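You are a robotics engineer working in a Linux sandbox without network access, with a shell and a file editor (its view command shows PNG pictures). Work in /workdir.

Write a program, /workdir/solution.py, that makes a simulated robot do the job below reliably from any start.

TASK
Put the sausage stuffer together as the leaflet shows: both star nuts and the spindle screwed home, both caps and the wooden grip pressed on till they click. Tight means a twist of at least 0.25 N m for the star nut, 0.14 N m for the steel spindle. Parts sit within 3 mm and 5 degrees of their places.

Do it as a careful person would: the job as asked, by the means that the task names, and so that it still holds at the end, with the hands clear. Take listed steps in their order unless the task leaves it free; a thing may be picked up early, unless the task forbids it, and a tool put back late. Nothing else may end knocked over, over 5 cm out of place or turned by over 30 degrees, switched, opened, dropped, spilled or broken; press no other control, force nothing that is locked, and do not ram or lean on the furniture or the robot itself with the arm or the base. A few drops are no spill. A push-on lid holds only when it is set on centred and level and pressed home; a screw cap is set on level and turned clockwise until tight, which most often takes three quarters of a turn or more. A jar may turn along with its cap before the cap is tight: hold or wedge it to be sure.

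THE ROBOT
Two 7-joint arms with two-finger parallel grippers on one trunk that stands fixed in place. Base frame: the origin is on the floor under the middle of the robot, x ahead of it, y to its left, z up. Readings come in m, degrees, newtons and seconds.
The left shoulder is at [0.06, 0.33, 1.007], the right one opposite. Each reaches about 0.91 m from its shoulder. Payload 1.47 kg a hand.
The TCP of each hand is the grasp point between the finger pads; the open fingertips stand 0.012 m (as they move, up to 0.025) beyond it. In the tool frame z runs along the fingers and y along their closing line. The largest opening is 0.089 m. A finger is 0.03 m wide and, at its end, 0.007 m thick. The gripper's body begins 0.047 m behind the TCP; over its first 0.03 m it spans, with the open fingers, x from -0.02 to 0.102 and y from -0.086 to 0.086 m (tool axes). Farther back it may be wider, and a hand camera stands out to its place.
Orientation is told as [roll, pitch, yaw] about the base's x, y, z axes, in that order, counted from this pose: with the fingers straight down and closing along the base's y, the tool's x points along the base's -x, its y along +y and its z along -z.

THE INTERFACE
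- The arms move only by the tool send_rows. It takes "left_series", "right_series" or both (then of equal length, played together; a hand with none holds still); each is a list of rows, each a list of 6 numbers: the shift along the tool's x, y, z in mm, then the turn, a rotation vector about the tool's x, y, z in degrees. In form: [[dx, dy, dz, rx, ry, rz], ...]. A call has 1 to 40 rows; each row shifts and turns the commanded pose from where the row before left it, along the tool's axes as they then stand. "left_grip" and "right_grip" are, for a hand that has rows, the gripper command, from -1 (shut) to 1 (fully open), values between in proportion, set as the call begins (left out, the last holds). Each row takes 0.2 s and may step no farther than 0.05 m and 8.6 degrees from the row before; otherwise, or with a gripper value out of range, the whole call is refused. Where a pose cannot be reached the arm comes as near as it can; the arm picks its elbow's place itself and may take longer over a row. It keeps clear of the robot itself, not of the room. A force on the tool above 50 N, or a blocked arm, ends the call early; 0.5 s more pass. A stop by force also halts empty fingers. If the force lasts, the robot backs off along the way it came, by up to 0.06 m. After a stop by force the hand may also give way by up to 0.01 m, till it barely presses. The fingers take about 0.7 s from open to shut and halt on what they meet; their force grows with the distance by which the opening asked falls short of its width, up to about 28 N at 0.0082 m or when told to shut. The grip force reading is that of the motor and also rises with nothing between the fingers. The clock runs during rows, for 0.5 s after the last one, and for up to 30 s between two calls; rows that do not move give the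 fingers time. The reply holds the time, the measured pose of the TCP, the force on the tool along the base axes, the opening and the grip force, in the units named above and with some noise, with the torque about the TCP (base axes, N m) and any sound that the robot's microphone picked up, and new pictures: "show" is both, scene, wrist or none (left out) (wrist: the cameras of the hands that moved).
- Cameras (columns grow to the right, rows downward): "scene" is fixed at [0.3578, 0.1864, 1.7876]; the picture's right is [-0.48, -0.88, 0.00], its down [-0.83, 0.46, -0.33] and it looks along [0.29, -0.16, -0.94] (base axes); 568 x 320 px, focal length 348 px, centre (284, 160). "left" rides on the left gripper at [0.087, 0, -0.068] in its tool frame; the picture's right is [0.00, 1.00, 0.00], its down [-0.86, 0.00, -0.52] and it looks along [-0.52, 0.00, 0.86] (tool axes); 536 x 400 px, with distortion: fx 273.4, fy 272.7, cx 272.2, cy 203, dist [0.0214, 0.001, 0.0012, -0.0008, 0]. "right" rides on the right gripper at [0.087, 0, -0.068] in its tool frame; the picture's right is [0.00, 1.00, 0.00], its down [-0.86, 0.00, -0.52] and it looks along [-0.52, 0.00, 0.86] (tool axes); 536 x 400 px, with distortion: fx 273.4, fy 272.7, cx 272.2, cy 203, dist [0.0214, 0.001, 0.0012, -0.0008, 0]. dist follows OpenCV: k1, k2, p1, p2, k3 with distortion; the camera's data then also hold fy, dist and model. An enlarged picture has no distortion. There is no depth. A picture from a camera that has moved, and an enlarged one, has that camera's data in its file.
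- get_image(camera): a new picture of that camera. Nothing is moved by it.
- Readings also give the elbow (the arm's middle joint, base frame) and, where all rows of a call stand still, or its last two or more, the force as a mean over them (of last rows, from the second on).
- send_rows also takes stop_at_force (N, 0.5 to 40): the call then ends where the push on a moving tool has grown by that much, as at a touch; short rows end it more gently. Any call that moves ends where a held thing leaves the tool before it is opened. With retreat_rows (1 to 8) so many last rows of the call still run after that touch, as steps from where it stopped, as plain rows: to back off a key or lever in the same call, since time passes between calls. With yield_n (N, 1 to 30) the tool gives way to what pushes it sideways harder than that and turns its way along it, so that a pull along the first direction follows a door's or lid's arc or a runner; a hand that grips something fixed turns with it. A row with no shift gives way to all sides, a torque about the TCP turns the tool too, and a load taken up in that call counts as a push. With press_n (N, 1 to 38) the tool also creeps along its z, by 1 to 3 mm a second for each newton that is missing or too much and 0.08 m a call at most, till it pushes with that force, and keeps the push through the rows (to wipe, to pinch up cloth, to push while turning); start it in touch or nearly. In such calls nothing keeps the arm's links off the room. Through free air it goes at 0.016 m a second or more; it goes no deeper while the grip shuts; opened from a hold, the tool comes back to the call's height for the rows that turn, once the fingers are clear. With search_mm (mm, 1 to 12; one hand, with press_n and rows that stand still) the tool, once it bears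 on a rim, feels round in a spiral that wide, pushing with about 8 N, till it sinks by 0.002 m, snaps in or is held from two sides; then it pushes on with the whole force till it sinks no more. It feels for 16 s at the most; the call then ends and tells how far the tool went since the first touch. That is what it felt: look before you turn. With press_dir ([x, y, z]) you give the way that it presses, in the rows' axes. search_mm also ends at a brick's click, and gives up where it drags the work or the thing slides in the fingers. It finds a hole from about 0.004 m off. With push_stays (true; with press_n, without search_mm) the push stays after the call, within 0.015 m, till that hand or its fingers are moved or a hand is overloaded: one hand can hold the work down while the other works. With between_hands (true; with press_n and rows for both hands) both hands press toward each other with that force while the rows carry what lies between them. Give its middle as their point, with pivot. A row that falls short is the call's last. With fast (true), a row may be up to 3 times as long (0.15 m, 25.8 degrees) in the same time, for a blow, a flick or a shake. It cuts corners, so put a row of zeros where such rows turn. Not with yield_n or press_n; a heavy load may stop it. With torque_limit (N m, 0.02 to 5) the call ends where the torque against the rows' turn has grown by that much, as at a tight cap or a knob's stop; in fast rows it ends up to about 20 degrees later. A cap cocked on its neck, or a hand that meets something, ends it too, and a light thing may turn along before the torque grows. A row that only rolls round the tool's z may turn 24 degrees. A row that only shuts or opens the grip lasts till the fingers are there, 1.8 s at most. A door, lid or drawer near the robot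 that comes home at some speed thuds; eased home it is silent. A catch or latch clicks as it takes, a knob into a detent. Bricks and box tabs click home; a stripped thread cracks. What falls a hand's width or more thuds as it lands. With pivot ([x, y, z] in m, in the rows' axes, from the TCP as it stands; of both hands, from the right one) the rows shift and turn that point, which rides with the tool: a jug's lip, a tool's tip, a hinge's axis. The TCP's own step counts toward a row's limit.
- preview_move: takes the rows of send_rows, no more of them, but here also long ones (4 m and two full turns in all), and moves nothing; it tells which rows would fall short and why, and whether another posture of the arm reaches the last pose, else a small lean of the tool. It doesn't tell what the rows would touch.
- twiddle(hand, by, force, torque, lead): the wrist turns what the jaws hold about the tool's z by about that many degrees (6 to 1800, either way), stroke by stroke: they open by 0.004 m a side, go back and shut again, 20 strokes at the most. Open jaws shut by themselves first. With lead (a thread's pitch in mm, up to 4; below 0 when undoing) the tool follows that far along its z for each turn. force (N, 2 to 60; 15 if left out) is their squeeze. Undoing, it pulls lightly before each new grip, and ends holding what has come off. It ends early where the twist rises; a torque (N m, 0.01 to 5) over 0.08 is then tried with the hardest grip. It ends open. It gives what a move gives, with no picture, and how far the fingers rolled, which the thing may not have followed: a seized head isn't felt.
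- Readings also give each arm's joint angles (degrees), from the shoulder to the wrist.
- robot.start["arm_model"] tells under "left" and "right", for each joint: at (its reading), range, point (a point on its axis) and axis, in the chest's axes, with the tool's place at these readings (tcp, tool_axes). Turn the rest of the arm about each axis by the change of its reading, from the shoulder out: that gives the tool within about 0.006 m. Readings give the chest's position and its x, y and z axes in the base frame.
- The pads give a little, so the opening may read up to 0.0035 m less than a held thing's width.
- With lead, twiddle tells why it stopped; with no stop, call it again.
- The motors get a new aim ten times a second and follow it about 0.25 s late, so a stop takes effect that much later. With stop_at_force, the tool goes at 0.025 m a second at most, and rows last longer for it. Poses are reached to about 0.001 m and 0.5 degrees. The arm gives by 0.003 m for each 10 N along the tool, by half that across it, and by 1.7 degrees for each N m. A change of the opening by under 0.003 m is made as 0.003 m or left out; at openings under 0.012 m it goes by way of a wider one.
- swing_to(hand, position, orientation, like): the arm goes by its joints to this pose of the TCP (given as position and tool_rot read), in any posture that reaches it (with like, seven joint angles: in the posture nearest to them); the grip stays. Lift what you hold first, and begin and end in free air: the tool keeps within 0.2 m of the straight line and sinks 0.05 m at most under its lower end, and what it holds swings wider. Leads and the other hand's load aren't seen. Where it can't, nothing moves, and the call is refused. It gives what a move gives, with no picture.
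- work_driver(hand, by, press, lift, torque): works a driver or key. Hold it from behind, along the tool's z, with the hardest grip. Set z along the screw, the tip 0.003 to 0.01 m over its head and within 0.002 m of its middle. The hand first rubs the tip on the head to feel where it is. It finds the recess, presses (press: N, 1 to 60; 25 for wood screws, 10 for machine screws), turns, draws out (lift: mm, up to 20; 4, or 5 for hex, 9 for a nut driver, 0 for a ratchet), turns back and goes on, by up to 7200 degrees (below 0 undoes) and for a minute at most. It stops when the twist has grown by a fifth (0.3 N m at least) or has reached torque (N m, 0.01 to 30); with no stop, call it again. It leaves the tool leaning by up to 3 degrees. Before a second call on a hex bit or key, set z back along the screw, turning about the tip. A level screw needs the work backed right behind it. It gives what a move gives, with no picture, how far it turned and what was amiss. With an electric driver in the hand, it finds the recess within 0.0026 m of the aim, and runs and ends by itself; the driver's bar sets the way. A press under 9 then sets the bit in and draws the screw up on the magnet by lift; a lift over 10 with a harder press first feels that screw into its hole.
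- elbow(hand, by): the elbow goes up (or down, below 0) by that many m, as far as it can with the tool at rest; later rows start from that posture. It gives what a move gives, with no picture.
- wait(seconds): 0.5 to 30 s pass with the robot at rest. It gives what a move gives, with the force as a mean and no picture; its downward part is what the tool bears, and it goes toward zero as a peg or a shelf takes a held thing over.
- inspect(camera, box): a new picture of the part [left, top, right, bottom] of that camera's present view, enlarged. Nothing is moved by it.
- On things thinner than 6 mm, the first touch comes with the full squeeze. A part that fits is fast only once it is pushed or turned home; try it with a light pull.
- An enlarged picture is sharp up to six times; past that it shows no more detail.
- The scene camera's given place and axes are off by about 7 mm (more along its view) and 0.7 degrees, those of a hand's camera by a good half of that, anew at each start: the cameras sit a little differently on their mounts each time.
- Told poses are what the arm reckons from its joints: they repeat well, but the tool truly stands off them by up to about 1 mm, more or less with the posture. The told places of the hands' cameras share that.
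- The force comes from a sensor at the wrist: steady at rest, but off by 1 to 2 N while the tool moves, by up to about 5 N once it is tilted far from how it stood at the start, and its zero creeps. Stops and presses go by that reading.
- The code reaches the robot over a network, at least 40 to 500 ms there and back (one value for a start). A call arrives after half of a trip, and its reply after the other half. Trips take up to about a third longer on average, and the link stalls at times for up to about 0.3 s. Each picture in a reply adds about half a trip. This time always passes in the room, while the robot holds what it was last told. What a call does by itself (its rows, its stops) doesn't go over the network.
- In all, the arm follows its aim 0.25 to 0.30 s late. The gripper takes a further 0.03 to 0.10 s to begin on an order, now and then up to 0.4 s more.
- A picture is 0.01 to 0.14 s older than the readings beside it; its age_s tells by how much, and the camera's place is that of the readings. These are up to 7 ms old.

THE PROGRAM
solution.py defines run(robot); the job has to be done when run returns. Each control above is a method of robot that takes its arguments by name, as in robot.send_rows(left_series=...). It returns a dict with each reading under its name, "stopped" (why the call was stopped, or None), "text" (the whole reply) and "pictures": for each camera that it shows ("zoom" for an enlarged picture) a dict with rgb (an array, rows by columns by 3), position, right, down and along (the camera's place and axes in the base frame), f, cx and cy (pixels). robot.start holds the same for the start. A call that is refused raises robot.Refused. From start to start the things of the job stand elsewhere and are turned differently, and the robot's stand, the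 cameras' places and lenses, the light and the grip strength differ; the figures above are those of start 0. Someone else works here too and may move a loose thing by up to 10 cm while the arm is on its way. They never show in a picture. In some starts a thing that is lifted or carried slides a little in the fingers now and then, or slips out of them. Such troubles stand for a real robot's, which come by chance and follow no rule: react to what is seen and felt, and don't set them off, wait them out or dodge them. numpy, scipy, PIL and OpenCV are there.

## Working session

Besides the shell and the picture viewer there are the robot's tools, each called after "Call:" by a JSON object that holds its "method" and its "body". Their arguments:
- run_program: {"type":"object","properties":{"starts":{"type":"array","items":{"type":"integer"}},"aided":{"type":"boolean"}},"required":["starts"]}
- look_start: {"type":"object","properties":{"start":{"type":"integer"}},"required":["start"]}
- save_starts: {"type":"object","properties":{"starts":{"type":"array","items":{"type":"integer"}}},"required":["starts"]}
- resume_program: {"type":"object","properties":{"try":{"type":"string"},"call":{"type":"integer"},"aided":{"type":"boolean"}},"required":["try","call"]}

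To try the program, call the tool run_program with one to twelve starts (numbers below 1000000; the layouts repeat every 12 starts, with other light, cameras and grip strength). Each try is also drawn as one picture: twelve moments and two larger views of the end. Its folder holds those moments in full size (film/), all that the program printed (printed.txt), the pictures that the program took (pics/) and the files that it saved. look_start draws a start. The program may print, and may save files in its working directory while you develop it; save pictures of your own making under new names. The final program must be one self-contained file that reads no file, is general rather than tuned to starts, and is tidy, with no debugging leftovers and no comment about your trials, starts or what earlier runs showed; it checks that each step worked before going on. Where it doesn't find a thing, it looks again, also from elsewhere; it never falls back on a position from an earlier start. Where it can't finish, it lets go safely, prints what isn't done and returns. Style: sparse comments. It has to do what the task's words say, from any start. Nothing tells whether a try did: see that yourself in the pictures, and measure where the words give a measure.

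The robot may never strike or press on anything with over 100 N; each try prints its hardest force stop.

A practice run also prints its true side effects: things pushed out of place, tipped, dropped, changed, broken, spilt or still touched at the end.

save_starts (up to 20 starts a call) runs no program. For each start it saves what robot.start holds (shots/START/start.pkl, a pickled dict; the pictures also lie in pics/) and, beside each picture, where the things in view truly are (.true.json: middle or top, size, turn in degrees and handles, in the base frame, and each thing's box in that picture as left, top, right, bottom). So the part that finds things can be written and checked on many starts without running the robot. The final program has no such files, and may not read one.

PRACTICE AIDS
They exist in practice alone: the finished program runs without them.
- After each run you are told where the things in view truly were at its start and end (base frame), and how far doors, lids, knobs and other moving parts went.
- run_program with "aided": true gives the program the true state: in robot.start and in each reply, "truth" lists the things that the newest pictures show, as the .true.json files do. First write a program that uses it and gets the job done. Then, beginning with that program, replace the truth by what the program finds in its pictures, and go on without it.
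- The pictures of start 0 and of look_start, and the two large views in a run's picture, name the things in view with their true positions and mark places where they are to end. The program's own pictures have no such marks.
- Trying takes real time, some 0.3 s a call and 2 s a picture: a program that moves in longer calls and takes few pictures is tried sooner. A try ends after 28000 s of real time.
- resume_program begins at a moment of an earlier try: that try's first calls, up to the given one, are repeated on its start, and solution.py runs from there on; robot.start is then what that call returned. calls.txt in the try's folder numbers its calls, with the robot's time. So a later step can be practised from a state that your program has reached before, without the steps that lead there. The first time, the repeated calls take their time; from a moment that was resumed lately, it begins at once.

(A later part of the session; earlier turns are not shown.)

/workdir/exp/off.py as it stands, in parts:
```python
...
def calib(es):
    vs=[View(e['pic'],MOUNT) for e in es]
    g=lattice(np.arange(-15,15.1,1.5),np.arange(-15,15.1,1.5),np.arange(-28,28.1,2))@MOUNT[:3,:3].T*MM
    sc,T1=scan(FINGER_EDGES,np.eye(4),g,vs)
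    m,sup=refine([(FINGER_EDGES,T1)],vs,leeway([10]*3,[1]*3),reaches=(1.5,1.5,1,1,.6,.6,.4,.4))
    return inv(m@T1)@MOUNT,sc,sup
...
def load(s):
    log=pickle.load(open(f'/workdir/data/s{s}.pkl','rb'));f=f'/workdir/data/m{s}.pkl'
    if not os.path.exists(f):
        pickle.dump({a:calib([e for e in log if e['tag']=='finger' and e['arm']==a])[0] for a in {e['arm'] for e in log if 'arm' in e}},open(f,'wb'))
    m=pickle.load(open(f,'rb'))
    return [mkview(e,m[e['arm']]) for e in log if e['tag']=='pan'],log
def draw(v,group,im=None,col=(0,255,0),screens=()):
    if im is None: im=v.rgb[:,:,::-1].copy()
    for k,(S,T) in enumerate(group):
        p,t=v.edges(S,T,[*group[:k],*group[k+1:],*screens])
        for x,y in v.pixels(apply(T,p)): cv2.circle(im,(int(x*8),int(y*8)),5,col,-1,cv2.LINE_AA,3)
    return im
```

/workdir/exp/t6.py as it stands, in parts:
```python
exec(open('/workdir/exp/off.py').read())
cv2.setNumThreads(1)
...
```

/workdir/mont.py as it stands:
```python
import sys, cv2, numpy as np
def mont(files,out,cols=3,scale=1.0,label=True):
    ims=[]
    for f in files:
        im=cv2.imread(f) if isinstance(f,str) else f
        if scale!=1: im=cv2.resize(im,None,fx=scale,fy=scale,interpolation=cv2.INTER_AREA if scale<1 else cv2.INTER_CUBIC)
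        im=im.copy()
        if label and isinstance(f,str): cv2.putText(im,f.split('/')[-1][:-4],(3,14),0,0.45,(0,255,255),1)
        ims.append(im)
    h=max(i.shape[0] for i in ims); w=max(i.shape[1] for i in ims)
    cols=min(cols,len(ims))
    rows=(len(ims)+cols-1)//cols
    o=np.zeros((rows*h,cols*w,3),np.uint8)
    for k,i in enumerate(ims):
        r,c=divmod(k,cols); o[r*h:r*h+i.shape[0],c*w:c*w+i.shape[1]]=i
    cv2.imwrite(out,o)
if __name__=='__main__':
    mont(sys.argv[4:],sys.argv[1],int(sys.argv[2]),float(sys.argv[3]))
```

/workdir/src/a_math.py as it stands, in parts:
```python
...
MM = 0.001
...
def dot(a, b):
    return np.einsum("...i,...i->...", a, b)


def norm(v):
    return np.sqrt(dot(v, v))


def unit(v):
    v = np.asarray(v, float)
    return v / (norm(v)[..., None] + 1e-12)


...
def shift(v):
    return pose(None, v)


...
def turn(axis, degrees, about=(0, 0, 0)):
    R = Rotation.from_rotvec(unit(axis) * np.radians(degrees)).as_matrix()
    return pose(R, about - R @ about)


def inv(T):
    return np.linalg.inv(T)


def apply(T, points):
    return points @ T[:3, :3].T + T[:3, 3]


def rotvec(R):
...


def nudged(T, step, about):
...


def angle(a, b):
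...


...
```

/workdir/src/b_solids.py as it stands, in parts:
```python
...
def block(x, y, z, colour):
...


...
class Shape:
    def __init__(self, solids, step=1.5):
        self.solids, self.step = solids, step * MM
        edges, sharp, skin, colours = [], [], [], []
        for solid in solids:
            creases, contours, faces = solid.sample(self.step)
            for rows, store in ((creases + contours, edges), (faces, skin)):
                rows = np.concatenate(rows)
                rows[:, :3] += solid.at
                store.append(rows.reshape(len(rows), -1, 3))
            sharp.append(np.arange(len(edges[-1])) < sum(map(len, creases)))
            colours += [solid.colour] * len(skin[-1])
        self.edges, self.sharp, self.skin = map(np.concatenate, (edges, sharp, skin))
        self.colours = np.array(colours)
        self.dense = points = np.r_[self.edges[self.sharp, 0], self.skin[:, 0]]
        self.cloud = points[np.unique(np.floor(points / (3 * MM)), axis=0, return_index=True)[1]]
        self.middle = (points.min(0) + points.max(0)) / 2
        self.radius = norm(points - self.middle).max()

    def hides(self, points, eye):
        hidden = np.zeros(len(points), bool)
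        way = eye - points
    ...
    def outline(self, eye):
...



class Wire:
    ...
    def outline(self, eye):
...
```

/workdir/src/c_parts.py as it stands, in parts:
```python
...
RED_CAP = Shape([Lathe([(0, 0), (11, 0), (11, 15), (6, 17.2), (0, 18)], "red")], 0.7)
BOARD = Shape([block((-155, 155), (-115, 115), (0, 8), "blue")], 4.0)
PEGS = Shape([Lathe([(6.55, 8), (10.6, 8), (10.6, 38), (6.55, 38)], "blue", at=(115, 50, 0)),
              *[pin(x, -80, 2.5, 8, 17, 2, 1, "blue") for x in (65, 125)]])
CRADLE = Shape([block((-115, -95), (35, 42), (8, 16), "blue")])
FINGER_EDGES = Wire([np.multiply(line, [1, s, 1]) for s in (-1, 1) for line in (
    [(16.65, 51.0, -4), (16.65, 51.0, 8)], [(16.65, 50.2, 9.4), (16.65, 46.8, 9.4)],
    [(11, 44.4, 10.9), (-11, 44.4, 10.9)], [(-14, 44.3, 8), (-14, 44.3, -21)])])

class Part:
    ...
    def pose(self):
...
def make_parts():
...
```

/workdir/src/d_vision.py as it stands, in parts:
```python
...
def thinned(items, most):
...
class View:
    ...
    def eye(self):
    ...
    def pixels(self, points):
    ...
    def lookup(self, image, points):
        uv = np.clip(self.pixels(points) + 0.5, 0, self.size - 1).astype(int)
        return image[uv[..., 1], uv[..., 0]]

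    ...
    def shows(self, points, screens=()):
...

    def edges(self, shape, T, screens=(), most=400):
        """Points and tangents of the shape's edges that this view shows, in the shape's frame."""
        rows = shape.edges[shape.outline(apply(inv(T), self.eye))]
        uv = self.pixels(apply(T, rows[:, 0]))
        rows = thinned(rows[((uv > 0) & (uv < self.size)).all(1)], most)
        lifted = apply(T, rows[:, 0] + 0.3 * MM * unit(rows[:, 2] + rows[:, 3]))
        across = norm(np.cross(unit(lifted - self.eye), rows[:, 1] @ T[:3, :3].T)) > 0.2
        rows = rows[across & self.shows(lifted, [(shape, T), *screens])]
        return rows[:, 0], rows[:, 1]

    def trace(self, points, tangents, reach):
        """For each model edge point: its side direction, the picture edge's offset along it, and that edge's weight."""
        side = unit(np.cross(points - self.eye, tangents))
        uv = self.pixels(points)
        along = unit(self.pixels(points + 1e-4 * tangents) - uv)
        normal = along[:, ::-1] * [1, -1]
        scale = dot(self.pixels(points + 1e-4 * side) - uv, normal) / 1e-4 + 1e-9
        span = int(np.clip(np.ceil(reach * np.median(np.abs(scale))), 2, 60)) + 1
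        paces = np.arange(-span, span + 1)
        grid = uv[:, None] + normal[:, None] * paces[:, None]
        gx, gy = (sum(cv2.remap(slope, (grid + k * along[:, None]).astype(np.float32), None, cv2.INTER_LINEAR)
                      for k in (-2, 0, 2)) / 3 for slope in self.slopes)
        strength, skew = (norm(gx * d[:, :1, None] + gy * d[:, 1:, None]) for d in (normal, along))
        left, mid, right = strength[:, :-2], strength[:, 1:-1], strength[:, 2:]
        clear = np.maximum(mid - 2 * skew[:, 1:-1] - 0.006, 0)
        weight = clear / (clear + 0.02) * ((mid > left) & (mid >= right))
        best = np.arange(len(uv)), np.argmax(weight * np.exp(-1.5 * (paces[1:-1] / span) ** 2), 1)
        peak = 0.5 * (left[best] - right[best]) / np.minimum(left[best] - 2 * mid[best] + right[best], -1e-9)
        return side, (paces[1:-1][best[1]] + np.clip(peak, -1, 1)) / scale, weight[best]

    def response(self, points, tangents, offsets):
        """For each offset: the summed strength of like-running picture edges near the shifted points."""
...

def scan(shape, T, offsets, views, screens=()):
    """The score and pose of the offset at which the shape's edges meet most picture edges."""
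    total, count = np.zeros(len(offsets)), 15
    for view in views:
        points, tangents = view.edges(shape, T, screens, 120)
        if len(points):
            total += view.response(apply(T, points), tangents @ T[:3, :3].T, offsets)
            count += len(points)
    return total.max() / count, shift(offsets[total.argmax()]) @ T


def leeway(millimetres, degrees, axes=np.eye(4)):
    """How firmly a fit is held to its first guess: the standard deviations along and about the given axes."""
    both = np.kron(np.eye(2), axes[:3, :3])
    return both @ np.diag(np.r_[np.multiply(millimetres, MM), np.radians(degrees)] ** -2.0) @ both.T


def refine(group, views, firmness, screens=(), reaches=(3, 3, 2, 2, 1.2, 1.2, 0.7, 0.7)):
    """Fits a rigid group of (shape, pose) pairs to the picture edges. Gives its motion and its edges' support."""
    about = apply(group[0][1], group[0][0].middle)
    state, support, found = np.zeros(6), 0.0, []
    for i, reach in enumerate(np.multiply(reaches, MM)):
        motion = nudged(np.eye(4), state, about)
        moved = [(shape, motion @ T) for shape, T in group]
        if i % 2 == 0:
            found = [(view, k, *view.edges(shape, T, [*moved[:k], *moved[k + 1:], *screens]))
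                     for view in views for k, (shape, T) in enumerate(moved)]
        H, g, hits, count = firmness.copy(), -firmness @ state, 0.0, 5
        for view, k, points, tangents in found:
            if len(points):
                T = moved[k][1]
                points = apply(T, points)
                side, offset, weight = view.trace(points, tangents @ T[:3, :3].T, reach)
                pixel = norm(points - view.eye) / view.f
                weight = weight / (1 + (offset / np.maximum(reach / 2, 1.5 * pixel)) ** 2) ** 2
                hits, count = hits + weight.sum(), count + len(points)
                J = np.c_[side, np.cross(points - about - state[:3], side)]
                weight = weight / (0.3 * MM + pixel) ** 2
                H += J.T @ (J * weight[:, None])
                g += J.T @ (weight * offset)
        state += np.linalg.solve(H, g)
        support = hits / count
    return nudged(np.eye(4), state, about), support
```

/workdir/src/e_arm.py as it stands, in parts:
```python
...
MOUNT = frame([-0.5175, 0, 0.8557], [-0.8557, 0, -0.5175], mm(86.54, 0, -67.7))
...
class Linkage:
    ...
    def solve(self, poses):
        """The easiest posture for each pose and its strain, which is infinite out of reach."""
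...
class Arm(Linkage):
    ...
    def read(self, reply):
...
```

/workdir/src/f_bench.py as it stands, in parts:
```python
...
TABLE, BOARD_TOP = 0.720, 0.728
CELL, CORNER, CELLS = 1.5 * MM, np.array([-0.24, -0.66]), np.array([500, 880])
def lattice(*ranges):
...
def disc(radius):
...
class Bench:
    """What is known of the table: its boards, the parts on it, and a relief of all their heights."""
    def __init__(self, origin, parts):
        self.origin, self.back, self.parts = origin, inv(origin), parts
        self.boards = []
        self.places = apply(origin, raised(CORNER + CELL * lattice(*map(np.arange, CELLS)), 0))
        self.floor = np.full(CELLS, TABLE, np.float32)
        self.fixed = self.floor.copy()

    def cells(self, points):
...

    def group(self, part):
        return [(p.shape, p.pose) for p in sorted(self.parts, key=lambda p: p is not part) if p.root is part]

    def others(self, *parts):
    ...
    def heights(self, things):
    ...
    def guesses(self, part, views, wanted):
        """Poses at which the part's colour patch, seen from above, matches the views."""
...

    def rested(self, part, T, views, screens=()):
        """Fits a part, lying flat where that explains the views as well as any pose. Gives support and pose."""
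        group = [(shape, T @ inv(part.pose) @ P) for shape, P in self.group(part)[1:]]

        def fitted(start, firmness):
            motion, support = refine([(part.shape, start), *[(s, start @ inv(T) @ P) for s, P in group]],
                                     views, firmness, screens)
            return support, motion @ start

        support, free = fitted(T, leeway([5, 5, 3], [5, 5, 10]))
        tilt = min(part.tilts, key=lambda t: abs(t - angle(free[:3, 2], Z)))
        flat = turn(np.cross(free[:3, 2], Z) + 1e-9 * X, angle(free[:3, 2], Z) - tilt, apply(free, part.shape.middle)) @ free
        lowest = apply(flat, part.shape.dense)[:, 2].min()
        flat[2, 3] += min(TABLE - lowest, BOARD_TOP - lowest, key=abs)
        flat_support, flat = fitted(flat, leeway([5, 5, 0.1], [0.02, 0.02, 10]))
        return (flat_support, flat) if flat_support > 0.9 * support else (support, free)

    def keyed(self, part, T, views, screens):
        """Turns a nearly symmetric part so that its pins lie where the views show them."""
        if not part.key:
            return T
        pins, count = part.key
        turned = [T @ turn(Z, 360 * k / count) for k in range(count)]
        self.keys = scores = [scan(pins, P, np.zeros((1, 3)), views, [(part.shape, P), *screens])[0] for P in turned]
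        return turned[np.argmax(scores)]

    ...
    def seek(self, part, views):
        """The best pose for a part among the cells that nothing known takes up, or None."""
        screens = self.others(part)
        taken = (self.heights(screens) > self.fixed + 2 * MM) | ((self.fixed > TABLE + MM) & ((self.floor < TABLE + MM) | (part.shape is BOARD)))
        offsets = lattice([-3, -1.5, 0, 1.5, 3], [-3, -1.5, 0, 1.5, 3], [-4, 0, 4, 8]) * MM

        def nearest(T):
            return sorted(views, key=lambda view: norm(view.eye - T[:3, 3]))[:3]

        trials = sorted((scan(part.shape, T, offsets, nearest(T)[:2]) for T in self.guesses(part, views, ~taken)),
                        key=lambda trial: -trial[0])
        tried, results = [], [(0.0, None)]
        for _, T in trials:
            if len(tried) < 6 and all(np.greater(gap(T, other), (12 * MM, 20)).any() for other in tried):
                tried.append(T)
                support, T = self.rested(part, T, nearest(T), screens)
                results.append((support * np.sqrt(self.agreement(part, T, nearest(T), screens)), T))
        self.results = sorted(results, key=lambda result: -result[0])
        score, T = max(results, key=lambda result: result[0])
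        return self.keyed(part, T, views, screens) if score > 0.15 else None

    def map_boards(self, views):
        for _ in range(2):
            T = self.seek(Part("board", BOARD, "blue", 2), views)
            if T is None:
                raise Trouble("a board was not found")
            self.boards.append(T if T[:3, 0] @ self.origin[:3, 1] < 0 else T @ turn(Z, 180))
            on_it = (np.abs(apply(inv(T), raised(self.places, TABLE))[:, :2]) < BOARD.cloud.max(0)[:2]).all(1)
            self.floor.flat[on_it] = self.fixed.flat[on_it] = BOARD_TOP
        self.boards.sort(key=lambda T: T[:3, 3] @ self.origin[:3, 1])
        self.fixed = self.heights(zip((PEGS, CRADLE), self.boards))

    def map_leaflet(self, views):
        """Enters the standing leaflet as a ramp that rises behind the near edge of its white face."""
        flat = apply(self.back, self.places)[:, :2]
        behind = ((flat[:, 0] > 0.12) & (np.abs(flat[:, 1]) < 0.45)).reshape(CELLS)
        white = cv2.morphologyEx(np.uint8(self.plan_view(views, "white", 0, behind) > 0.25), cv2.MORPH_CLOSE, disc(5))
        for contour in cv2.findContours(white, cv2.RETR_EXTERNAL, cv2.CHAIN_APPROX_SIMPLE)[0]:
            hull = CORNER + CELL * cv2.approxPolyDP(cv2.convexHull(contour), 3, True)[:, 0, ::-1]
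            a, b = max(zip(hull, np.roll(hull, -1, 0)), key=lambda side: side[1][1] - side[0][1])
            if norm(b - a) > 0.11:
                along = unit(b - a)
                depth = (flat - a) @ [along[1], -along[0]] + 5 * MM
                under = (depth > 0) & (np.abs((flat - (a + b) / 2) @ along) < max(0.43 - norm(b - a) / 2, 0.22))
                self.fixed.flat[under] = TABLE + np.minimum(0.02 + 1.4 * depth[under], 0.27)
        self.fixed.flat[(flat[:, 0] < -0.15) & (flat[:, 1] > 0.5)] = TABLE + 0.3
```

View /workdir/v/a.png

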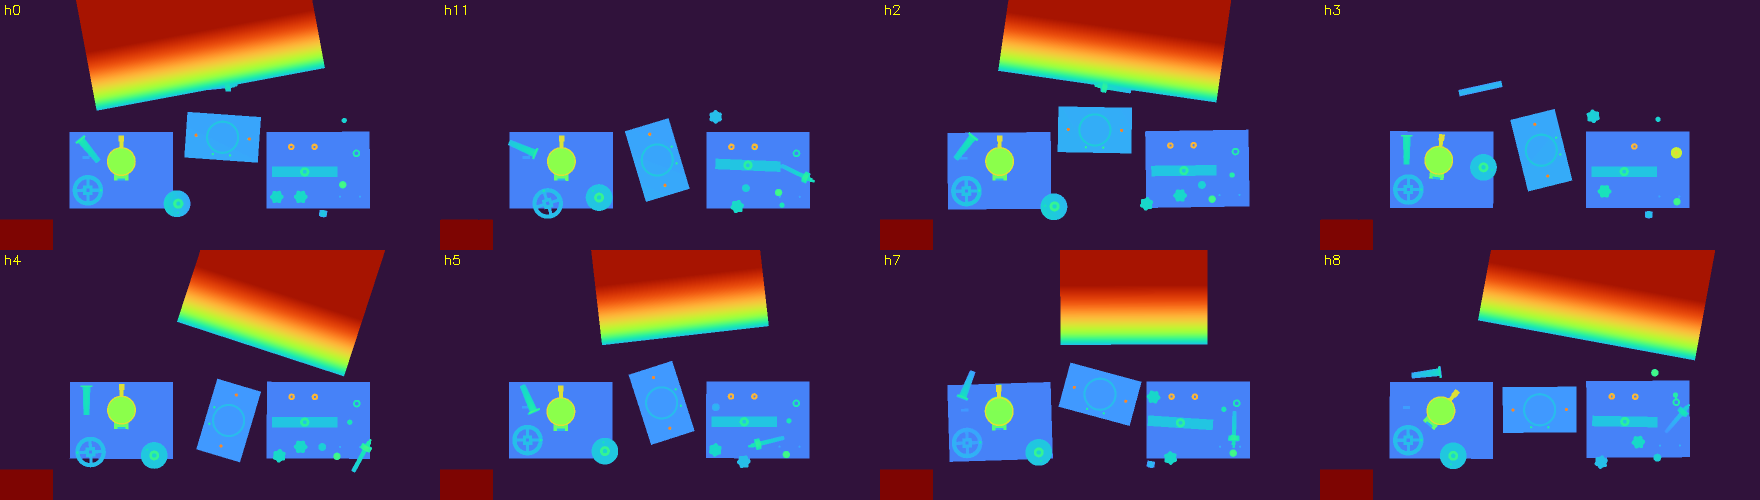

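```bash
cd /workdir && python3 - <<'EOF'
p='/workdir/src/d_vision.py';s=open(p).read()
i=s.index("def refine")
s=s[:i]+'''def refine(group, views, firmness, screens=(), reaches=(3, 3, 2, 2, 1.2, 1.2, 0.7, 0.7), sway=0.002):
    """Fits a rigid group of (shape, pose) pairs to the picture edges. Gives its edges' support and its motion.

    Each view as a whole may be off by the share sway of its distance."""
    about = apply(group[0][1], group[0][0].middle)
    state, support, found = np.zeros(6), 0.0, []
    for i, reach in enumerate(np.multiply(reaches, MM)):
        motion = nudged(np.eye(4), state, about)
        if i % 2 == 0:
            moved, back = [(shape, motion @ T) for shape, T in group], inv(motion)
            found = [(view, *view.edges(moved, screens)) for view in views]
        H, g, hits, count = firmness.copy(), -firmness @ state, 0.0, 5
        for view, points, tangents in found:
            if len(points):
                points = apply(motion @ back, points)
                side, offset, weight = view.trace(points, tangents, reach)
                distance = np.median(norm(points - view.eye))
                weight = weight / (1 + (offset / max(reach / 2, 2 * distance / view.f)) ** 2) ** 2
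                hits, count = hits + weight.sum(), count + len(points)
                J = np.c_[side, np.cross(points - about - state[:3], side), offset]
                N = J.T @ (J * weight[:, None]) / (0.3 * MM + distance / view.f) ** 2
                N -= N[:, :3] @ np.linalg.solve(N[:3, :3] + np.eye(3) / (sway * distance) ** 2, N[:3])
                H, g = H + N[:6, :6], g + N[:6, 6]
        state += np.linalg.solve(H, g)
        support = hits / count
    return support, nudged(np.eye(4), state, about)


'''
i=s.index("    def edges");j=s.index("    def trace")
s=s[:i]+'''    def edges(self, group, screens=(), most=400):
        """Points and tangents of the edges that this view shows of a group of (shape, pose) pairs."""
        found = []
        for shape, T in group:
            rows = shape.edges[shape.outline(apply(inv(T), self.eye))] @ T[:3, :3].T
            rows[:, 0] += T[:3, 3]
            uv = self.pixels(rows[:, 0])
            found.append(thinned(rows[((uv > 0) & (uv < self.size)).all(1)], most))
        points, tangents, first, second = np.concatenate(found).transpose(1, 0, 2)
        seen = self.shows(points + 0.3 * MM * unit(first + second), [*group, *screens])
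        seen &= norm(np.cross(unit(points - self.eye), tangents)) > 0.2
        return points[seen], tangents[seen]

'''+s[j:]
i=s.index("def scan");j=s.index("def leeway")
s=s[:i]+'''def scan(group, offsets, views, screens=()):
    """The score and motion of the offset at which a group's edges meet most picture edges."""
    total, count = np.zeros(len(offsets)), 15
    for view in views:
        points, tangents = view.edges(group, screens, 150)
        if len(points):
            total += view.response(points, tangents, offsets)
            count += len(points)
    return total.max() / count, shift(offsets[total.argmax()])


'''+s[j:]
open(p,'w').write(s)

p='/workdir/src/f_bench.py';s=open(p).read()
i=s.index("    def rested");j=s.index("    def keyed")
s=s[:i]+'''    def settled(self, shape, T):
        """The pose, tipped and lowered till it lies on what is under it."""
        centre, leans = apply(T, shape.centroid), np.radians(lattice(*[np.arange(-15, 15.1, 0.75)] * 2))
        points = apply(T, shape.dense)
        points = thinned(points[points[:, 2] < points[:, 2].min() + 15 * MM], 1500)
        sunk = self.bed[self.cells(points)] - points[:, 2]
        lifts = (sunk - leans @ (points - centre)[:, :2].T).max(1)
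        best = np.argmin(lifts + 2 * MM * norm(leans))
        return nudged(T, np.array([0, 0, lifts[best], leans[best, 1], -leans[best, 0], 0]), centre)

    def rested(self, part, T, views, screens):
        """Fits a part as it would come to lie, unless a free fit is clearly better. Gives support and pose."""
        def fitted(start, firmness):
            support, motion = refine(self.group(part, start), views, firmness, screens)
            return support, motion @ start

        free_support, free = fitted(T, leeway([5, 5, 4], [6, 6, 10]))
        support, T = 0.0, free
        for _ in range(2):
            tilt = angle(T[:3, 2], Z)
            excess = min(tilt - np.array(part.tilts), key=abs)
            T = turn(np.cross(T[:3, 2], Z) + 1e-9 * X, excess, apply(T, part.shape.middle)) @ T
            support, T = fitted(self.settled(part.shape, T), leeway([5, 5, 0.3], [0.3, 0.3, 10]))
        return (free_support, free) if free_support > 1.12 * support else (support, T)

'''+s[j:]
s=s.replace('''    def group(self, part):
        return [(p.shape, p.pose) for p in sorted(self.parts, key=lambda p: p is not part) if p.root is part]
''','''    def group(self, part, T):
        """The shapes and poses of a part at this pose and of all that is fitted to it."""
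        return [(part.shape, T)] + [pair for p in self.parts if p.parent is part for pair in self.group(p, T @ p.place)]
''')
s=s.replace("scan(pins, P, np.zeros((1, 3))","scan([(pins, P)], np.zeros((1, 3))")
i=s.index("        taken = ");j=s.index("        tried, results")
s=s[:i]+'''        taken = (self.heights(screens) > self.fixed + 2 * MM) | self.barred
        offsets = lattice(*[np.linspace(-1, 1, 9) * (3 * MM + part.shape.radius / 12)] * 2, np.arange(-8, 9, 4) * MM)

        def nearest(T, count=4):
            return sorted(views, key=lambda view: norm(view.eye - T[:3, 3]))[:count]

        trials = [(*scan([(part.shape, T)], offsets, nearest(T, 2)), T) for T in self.guesses(part, views, ~taken)]
        trials = [(score, motion @ T) for score, motion, T in sorted(trials, key=lambda trial: -trial[0])]
'''+s[j:]
s=s.replace("        self.fixed = self.floor.copy()\n","        self.fixed, self.bed = self.floor.copy(), self.floor.copy()\n        self.barred = np.zeros(CELLS, bool)\n")
s=s.replace("            self.floor.flat[on_it] = self.fixed.flat[on_it] = BOARD_TOP\n","            self.floor.flat[on_it] = self.fixed.flat[on_it] = BOARD_TOP\n            self.barred.flat[on_it] = True\n")
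s=s.replace("        self.fixed = self.heights(zip((PEGS, CRADLE), self.boards))\n","        self.bed = self.heights([(CRADLE, self.boards[1])])\n        self.fixed = self.heights(zip((PEGS, CRADLE), self.boards))\n")
s=s.replace("= TABLE + 0.3\n","= TABLE + 0.3\n        self.barred = cv2.dilate(np.uint8((self.fixed > BOARD_TOP + MM) & (self.floor < BOARD_TOP - MM)), disc(8)) > 0\n")
open(p,'w').write(s)
p='/workdir/src/b_solids.py';s=open(p).read()
s=s.replace("        self.radius = norm(points - self.middle).max()\n","        self.radius = norm(points - self.middle).max()\n        cones = dot(self.skin[:, 0] - self.middle, self.skin[:, 1])\n        self.centroid = self.middle + 0.75 * cones @ (self.skin[:, 0] - self.middle) / cones.sum()\n")
open(p,'w').write(s)
p='/workdir/src/c_parts.py';s=open(p).read()
s=s.replace("block((-155, 155), (-115, 115), (0, 8)","block((-154.5, 154.5), (-114.5, 114.5), (0, 8)")
open(p,'w').write(s)
p='/workdir/exp/off.py';s=open(p).read()
s=s.replace("scan(FINGER_EDGES,np.eye(4),g,vs)","scan([(FINGER_EDGES,np.eye(4))],g,vs)").replace("m,sup=refine","sup,m=refine").replace(".4,.4))",".4,.4),sway=1e-5)")
i=s.index("    for k,(S,T) in enumerate(group)");j=s.index("    return im")
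s=s[:i]+"    for x,y in v.pixels(v.edges(group,screens)[0]): cv2.circle(im,(int(x*8),int(y*8)),5,col,-1,cv2.LINE_AA,3)\n"+s[j:]
open(p,'w').write(s)
EOF
cat > exp/t7.py <<'EOF'
exec(open('/workdir/exp/off.py').read())
for p in make_parts(): print(p.name,p.shape.centroid*1e3,end=';')
print();A=[];B=[]
for s in range(12):
    log=pickle.load(open(f'data/s{s}.pkl','rb'))
    for a in ('left','right'):
        R=[calib(es) for es in ([e for e in log if e['tag']==tag and e['arm']==a] for tag in('finger','pan')) if es]
        if R:
            d=inv(MOUNT)@R[0][0];e=R[1][0]@inv(R[0][0]);A.append(np.r_[rotvec(d),d[:3,3]]*1e3);B.append(np.r_[rotvec(e),e[:3,3]]*1e3)
            if min(R[0][2],R[1][2])<.78 or norm(B[-1])>4: print(s,a,A[-1],B[-1],np.array(R[0][1:]+R[1][1:]))
print(np.mean(A,0),np.std(A,0),np.abs(A).max(0));print(np.median(B,0),np.std(B,0))
EOF
python3 exp/t7.py
```

```text
base [ 0.   -0.16 13.62];canister [-0.    2.82 46.48];piston [0.06 0.   9.41];crossbar [-0.    0.    8.39];handwheel [0.37 0.   6.34];nozzle [ 0.   0.  35.9];nut [-0.    0.   12.33];nut [-0.    0.   12.33];tube [-0. -0. 65.];tube [-0. -0. 65.];spindle [-0.   -0.   64.43];red [-0.   -0.    8.25];vent [-0.   -0.   12.94];grip [-0.   -0.   20.88];
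0 right [ 7.35  7.1  -0.25  3.84  0.25 -2.24] [ 2.49 -2.78  7.51  0.05  0.17  0.29] [0.83 0.76 0.82 0.8 ]
5 left [-1.66  0.63 -0.83 -0.92 -3.65 -0.52] [ 0.29  1.16  0.18 -0.01  0.01  0.05] [0.68 0.72 0.67 0.72]
[-2.44  2.29  0.75  0.25 -0.46  0.67] [4.6  4.44 4.15 2.75 1.95 7.94] [10.53  9.63 10.3   5.77  4.04 20.28]
[0.11 1.03 0.13 0.   0.   0.05] [0.56 0.93 1.64 0.01 0.04 0.05]
```

```bash
cd /workdir && python3 - <<'EOF'
p='/workdir/src/c_parts.py';s=open(p).read()
s=s.replace('''    [(16.65, 51.0, -4), (16.65, 51.0, 8)], [(16.65, 50.2, 9.4), (16.65, 46.8, 9.4)],
    [(11, 44.4, 10.9), (-11, 44.4, 10.9)], [(-14, 44.3, 8), (-14, 44.3, -21)])])''','''    [(16.64, 51.0, -4.06), (16.68, 51.0, 7.94)], [(16.68, 50.2, 9.34), (16.68, 46.8, 9.34)],
    [(11.04, 44.4, 10.86), (-10.96, 44.4, 10.94)], [(-13.97, 44.3, 8.05), (-14.07, 44.3, -20.95)])])''')
open(p,'w').write(s)
p='/workdir/exp/off.py';s=open(p).read()
s=s.replace("e['tag']=='finger' and","e['tag']=='pan' and")
open(p,'w').write(s)
EOF
rm data/m*.pkl; export OMP_NUM_THREADS=1; python3 exp/t6.py 0 2 3 4 > o1.txt 2>&1 & python3 exp/t6.py 5 7 8 11 > o2.txt 2>&1; wait; cat o1.txt o2.txt
```

```text
0 bias [0.   0.55 0.01] board z [719.9, 720.0] 56s  base 0.50 key0.56/0.13; cani 0.43/0.33; pist 0.54 key0.57/0.05; cros 0.41; hand 0.47 key0.74/0.31; nozz 0.43/0.16; nut 0.48; nut 0.44; tube 0.51/0.28; tube 0.48/0.28; spin 0.26/0.20 <<[-3.54  2.24  0.07] tilt 82/82 yaw -114>>; red 0.30/0.18 <<[ 0.2  0.8 -0. ] tilt 90/86 yaw 164>>; vent 0.51/0.20; grip 0.29;
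2 bias [-0.13 -0.89  0.03] board z [719.9, 719.9] 65s  base 0.42 key0.45/0.13; cani 0.41/0.31; pist 0.42 key0.50/0.03; cros 0.36; hand 0.45 key0.73/0.34; nozz 0.37/0.09; nut 0.36; nut 0.35; tube 0.34/0.19; tube 0.30/0.19; spin 0.23/0.14 <<[ 2.31 -1.68  0.08] tilt 82/82 yaw -96>>; red 0.32/0.20; vent 0.27/0.15; grip 0.18;
3 bias [ 0.21  1.15 -0.04] board z [719.9, 719.9] 70s  base 0.47 key0.44/0.08; cani 0.39/0.30; pist 0.51 key0.52/0.04; cros 0.37 <<[-0.44  1.66 -0.02] tilt 0/0 yaw -180>>; hand 0.48 key0.74/0.14; nozz 0.46/0.35; nut 0.39 <<[0.34 0.75 2.39] tilt 2/0 yaw -180>>; nut 0.30/0.09 <<[ 0.08  2.63 -0.03] tilt 0/0 yaw 0>>; tube 0.49/0.49 <<[-153.58  402.21  -64.02] tilt 90/0 yaw 104>>; tube 0.44/0.44 <<[-121.1  372.6  -54.8] tilt 89/0 yaw -156>>; spin 0.34/0.31; red 0.28 <<[-1.51  0.59 -3.49] tilt 80/86 yaw 63>>; vent 0.35/0.13; grip 0.22;
4 bias [-0.55 -0.21 -0.  ] board z [719.7, 720.0] 65s  base 0.47 key0.47/0.11; cani 0.41/0.33; pist 0.47 key0.51/0.05; cros 0.41; hand 0.41 key0.64/0.19; nozz 0.41/0.14; nut 0.41; nut 0.41; tube 0.46/0.14; tube 0.45/0.14; spin 0.33/0.20; red 0.38; vent 0.34/0.16; grip 0.21/0.15;
5 bias [ 1.01  0.42 -0.02] board z [719.7, 719.9] 58s  base 0.50 key0.46/0.08; cani 0.42/0.33; pist 0.51 key0.59/0.03; cros 0.38; hand 0.44 key0.71/0.28; nozz 0.44/0.13 <<[ 1.07  0.34 -0.3 ] tilt 8/17 yaw 31>>; nut 0.41; nut 0.38/0.13; tube 0.41/0.11; tube 0.41/0.12; spin 0.27/0.15 <<[3.02 0.39 0.04] tilt 82/82 yaw -130>>; red 0.38/0.18; vent 0.29/0.24; grip 0.19/0.11;
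7 bias [-0.19 -0.56 -0.02] board z [719.6, 717.8] 69s  base 0.47 key0.52/0.13; cani 0.41/0.30; pist 0.51 key0.52/0.06; cros 0.41; hand 0.40 key0.77/0.32; nozz 0.43/0.19 <<[ 0.37 -0.54 -5.57] tilt 9/10 yaw 86>>; nut 0.44; nut 0.37; tube 0.42/0.18; tube 0.41/0.18; spin 0.29/0.19 <<[-0.18  1.86  0.06] tilt 82/82 yaw -112>>; red 0.26 <<[ 0.21 -0.78 -0.02] tilt 90/86 yaw -16>>; vent 0.32/0.22; grip 0.24;
8 bias [-0.08 -0.35 -0.05] board z [719.9, 719.8] 68s  base 0.38 key0.49/0.05; cani 0.39/0.29; pist 0.45 key0.51/0.04; cros 0.28; hand 0.52 key0.76/0.32; nozz 0.31/0.25; nut 0.29; nut 0.28 <<[2.97 0.03 0.08] tilt 0/0 yaw -179>>; tube 0.29/0.12; tube 0.23/0.12; spin 0.25/0.25 <<[ 2.99 -5.73 -9.57] tilt 76/82 yaw -118>>; red 0.33 <<[ 3.46 -0.56 -0.04] tilt 0/0 yaw -22>>; vent 0.21/0.13 <<[-1.53  1.37  3.36] tilt 1/0 yaw -59>>; grip 0.20/0.19 <<[-1.94 -0.18 -0.04] tilt 0/0 yaw 18>>;
11 bias [-0.51 -0.09 -0.04] board z [719.7, 719.8] 64s  base 0.42 key0.51/0.09; cani 0.39/0.31; pist 0.53 key0.55/0.04; cros 0.48; hand 0.45 key0.67/0.19; nozz 0.39/0.22; nut 0.42; nut 0.40/0.10; tube 0.54/0.16; tube 0.50/0.16; spin 0.28/0.18 <<[-2.71 -0.07  0.07] tilt 82/82 yaw -60>>; red 0.46; vent 0.32/0.10; grip 0.28;
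```

```bash
cd /workdir && cat >> exp/off.py <<'EOF'
def bench(s):
    d=pickle.load(open(f'/workdir/data/b{s}.pkl','rb'));b=Bench(d['origin'],make_parts());b.floor,b.fixed,b.boards=d['floor'],d['fixed'],d['boards'];b.bed=np.minimum(np.where(b.floor>.725,b.fixed,b.floor),.736)
    for p,(n,T) in zip(b.parts,d['places']): p.place=T
    return b
def crop(v,group,r=70,k=3,screens=()):
    c=v.pixels(apply(group[0][1],group[0][0].middle));M=np.c_[k*np.eye(2),k*(r-c)];im=cv2.warpAffine(v.rgb[:,:,::-1],M,(2*r*k,2*r*k),flags=cv2.INTER_CUBIC)
    for x,y in (v.pixels(v.edges(group,screens,200)[0])-c+r)*k: cv2.circle(im,(int(x*8),int(y*8)),5,(0,255,0),-1,cv2.LINE_AA,3)
    return im
EOF
cat > exp/t8.py <<'EOF'
exec(open('/workdir/exp/off.py').read())
ims=[]
for s,i in ((0,10),(8,10),(11,10),(5,5)):
    vs,log=load(s);b=bench(s);p=b.parts[i]
    for v in sorted(vs,key=lambda v:norm(v.eye-p.pose[:3,3]))[:2]: ims.append(crop(v,[(p.shape,p.pose)],80))
    if s==8: print({k:np.r_[rotvec(inv(MOUNT)@m),(inv(MOUNT)@m)[:3,3]]*1e3 for k,m in pickle.load(open('data/m8.pkl','rb')).items()})
mont(ims,'v/a.png',4,.95)
EOF
python3 exp/t8.py
```

```text
{'left': array([ 0.83, -1.82,  0.83, -1.98,  0.71,  5.43]), 'right': array([ 9.52, -8.3 ,  5.11,  2.46, -1.47, 20.17])}
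```

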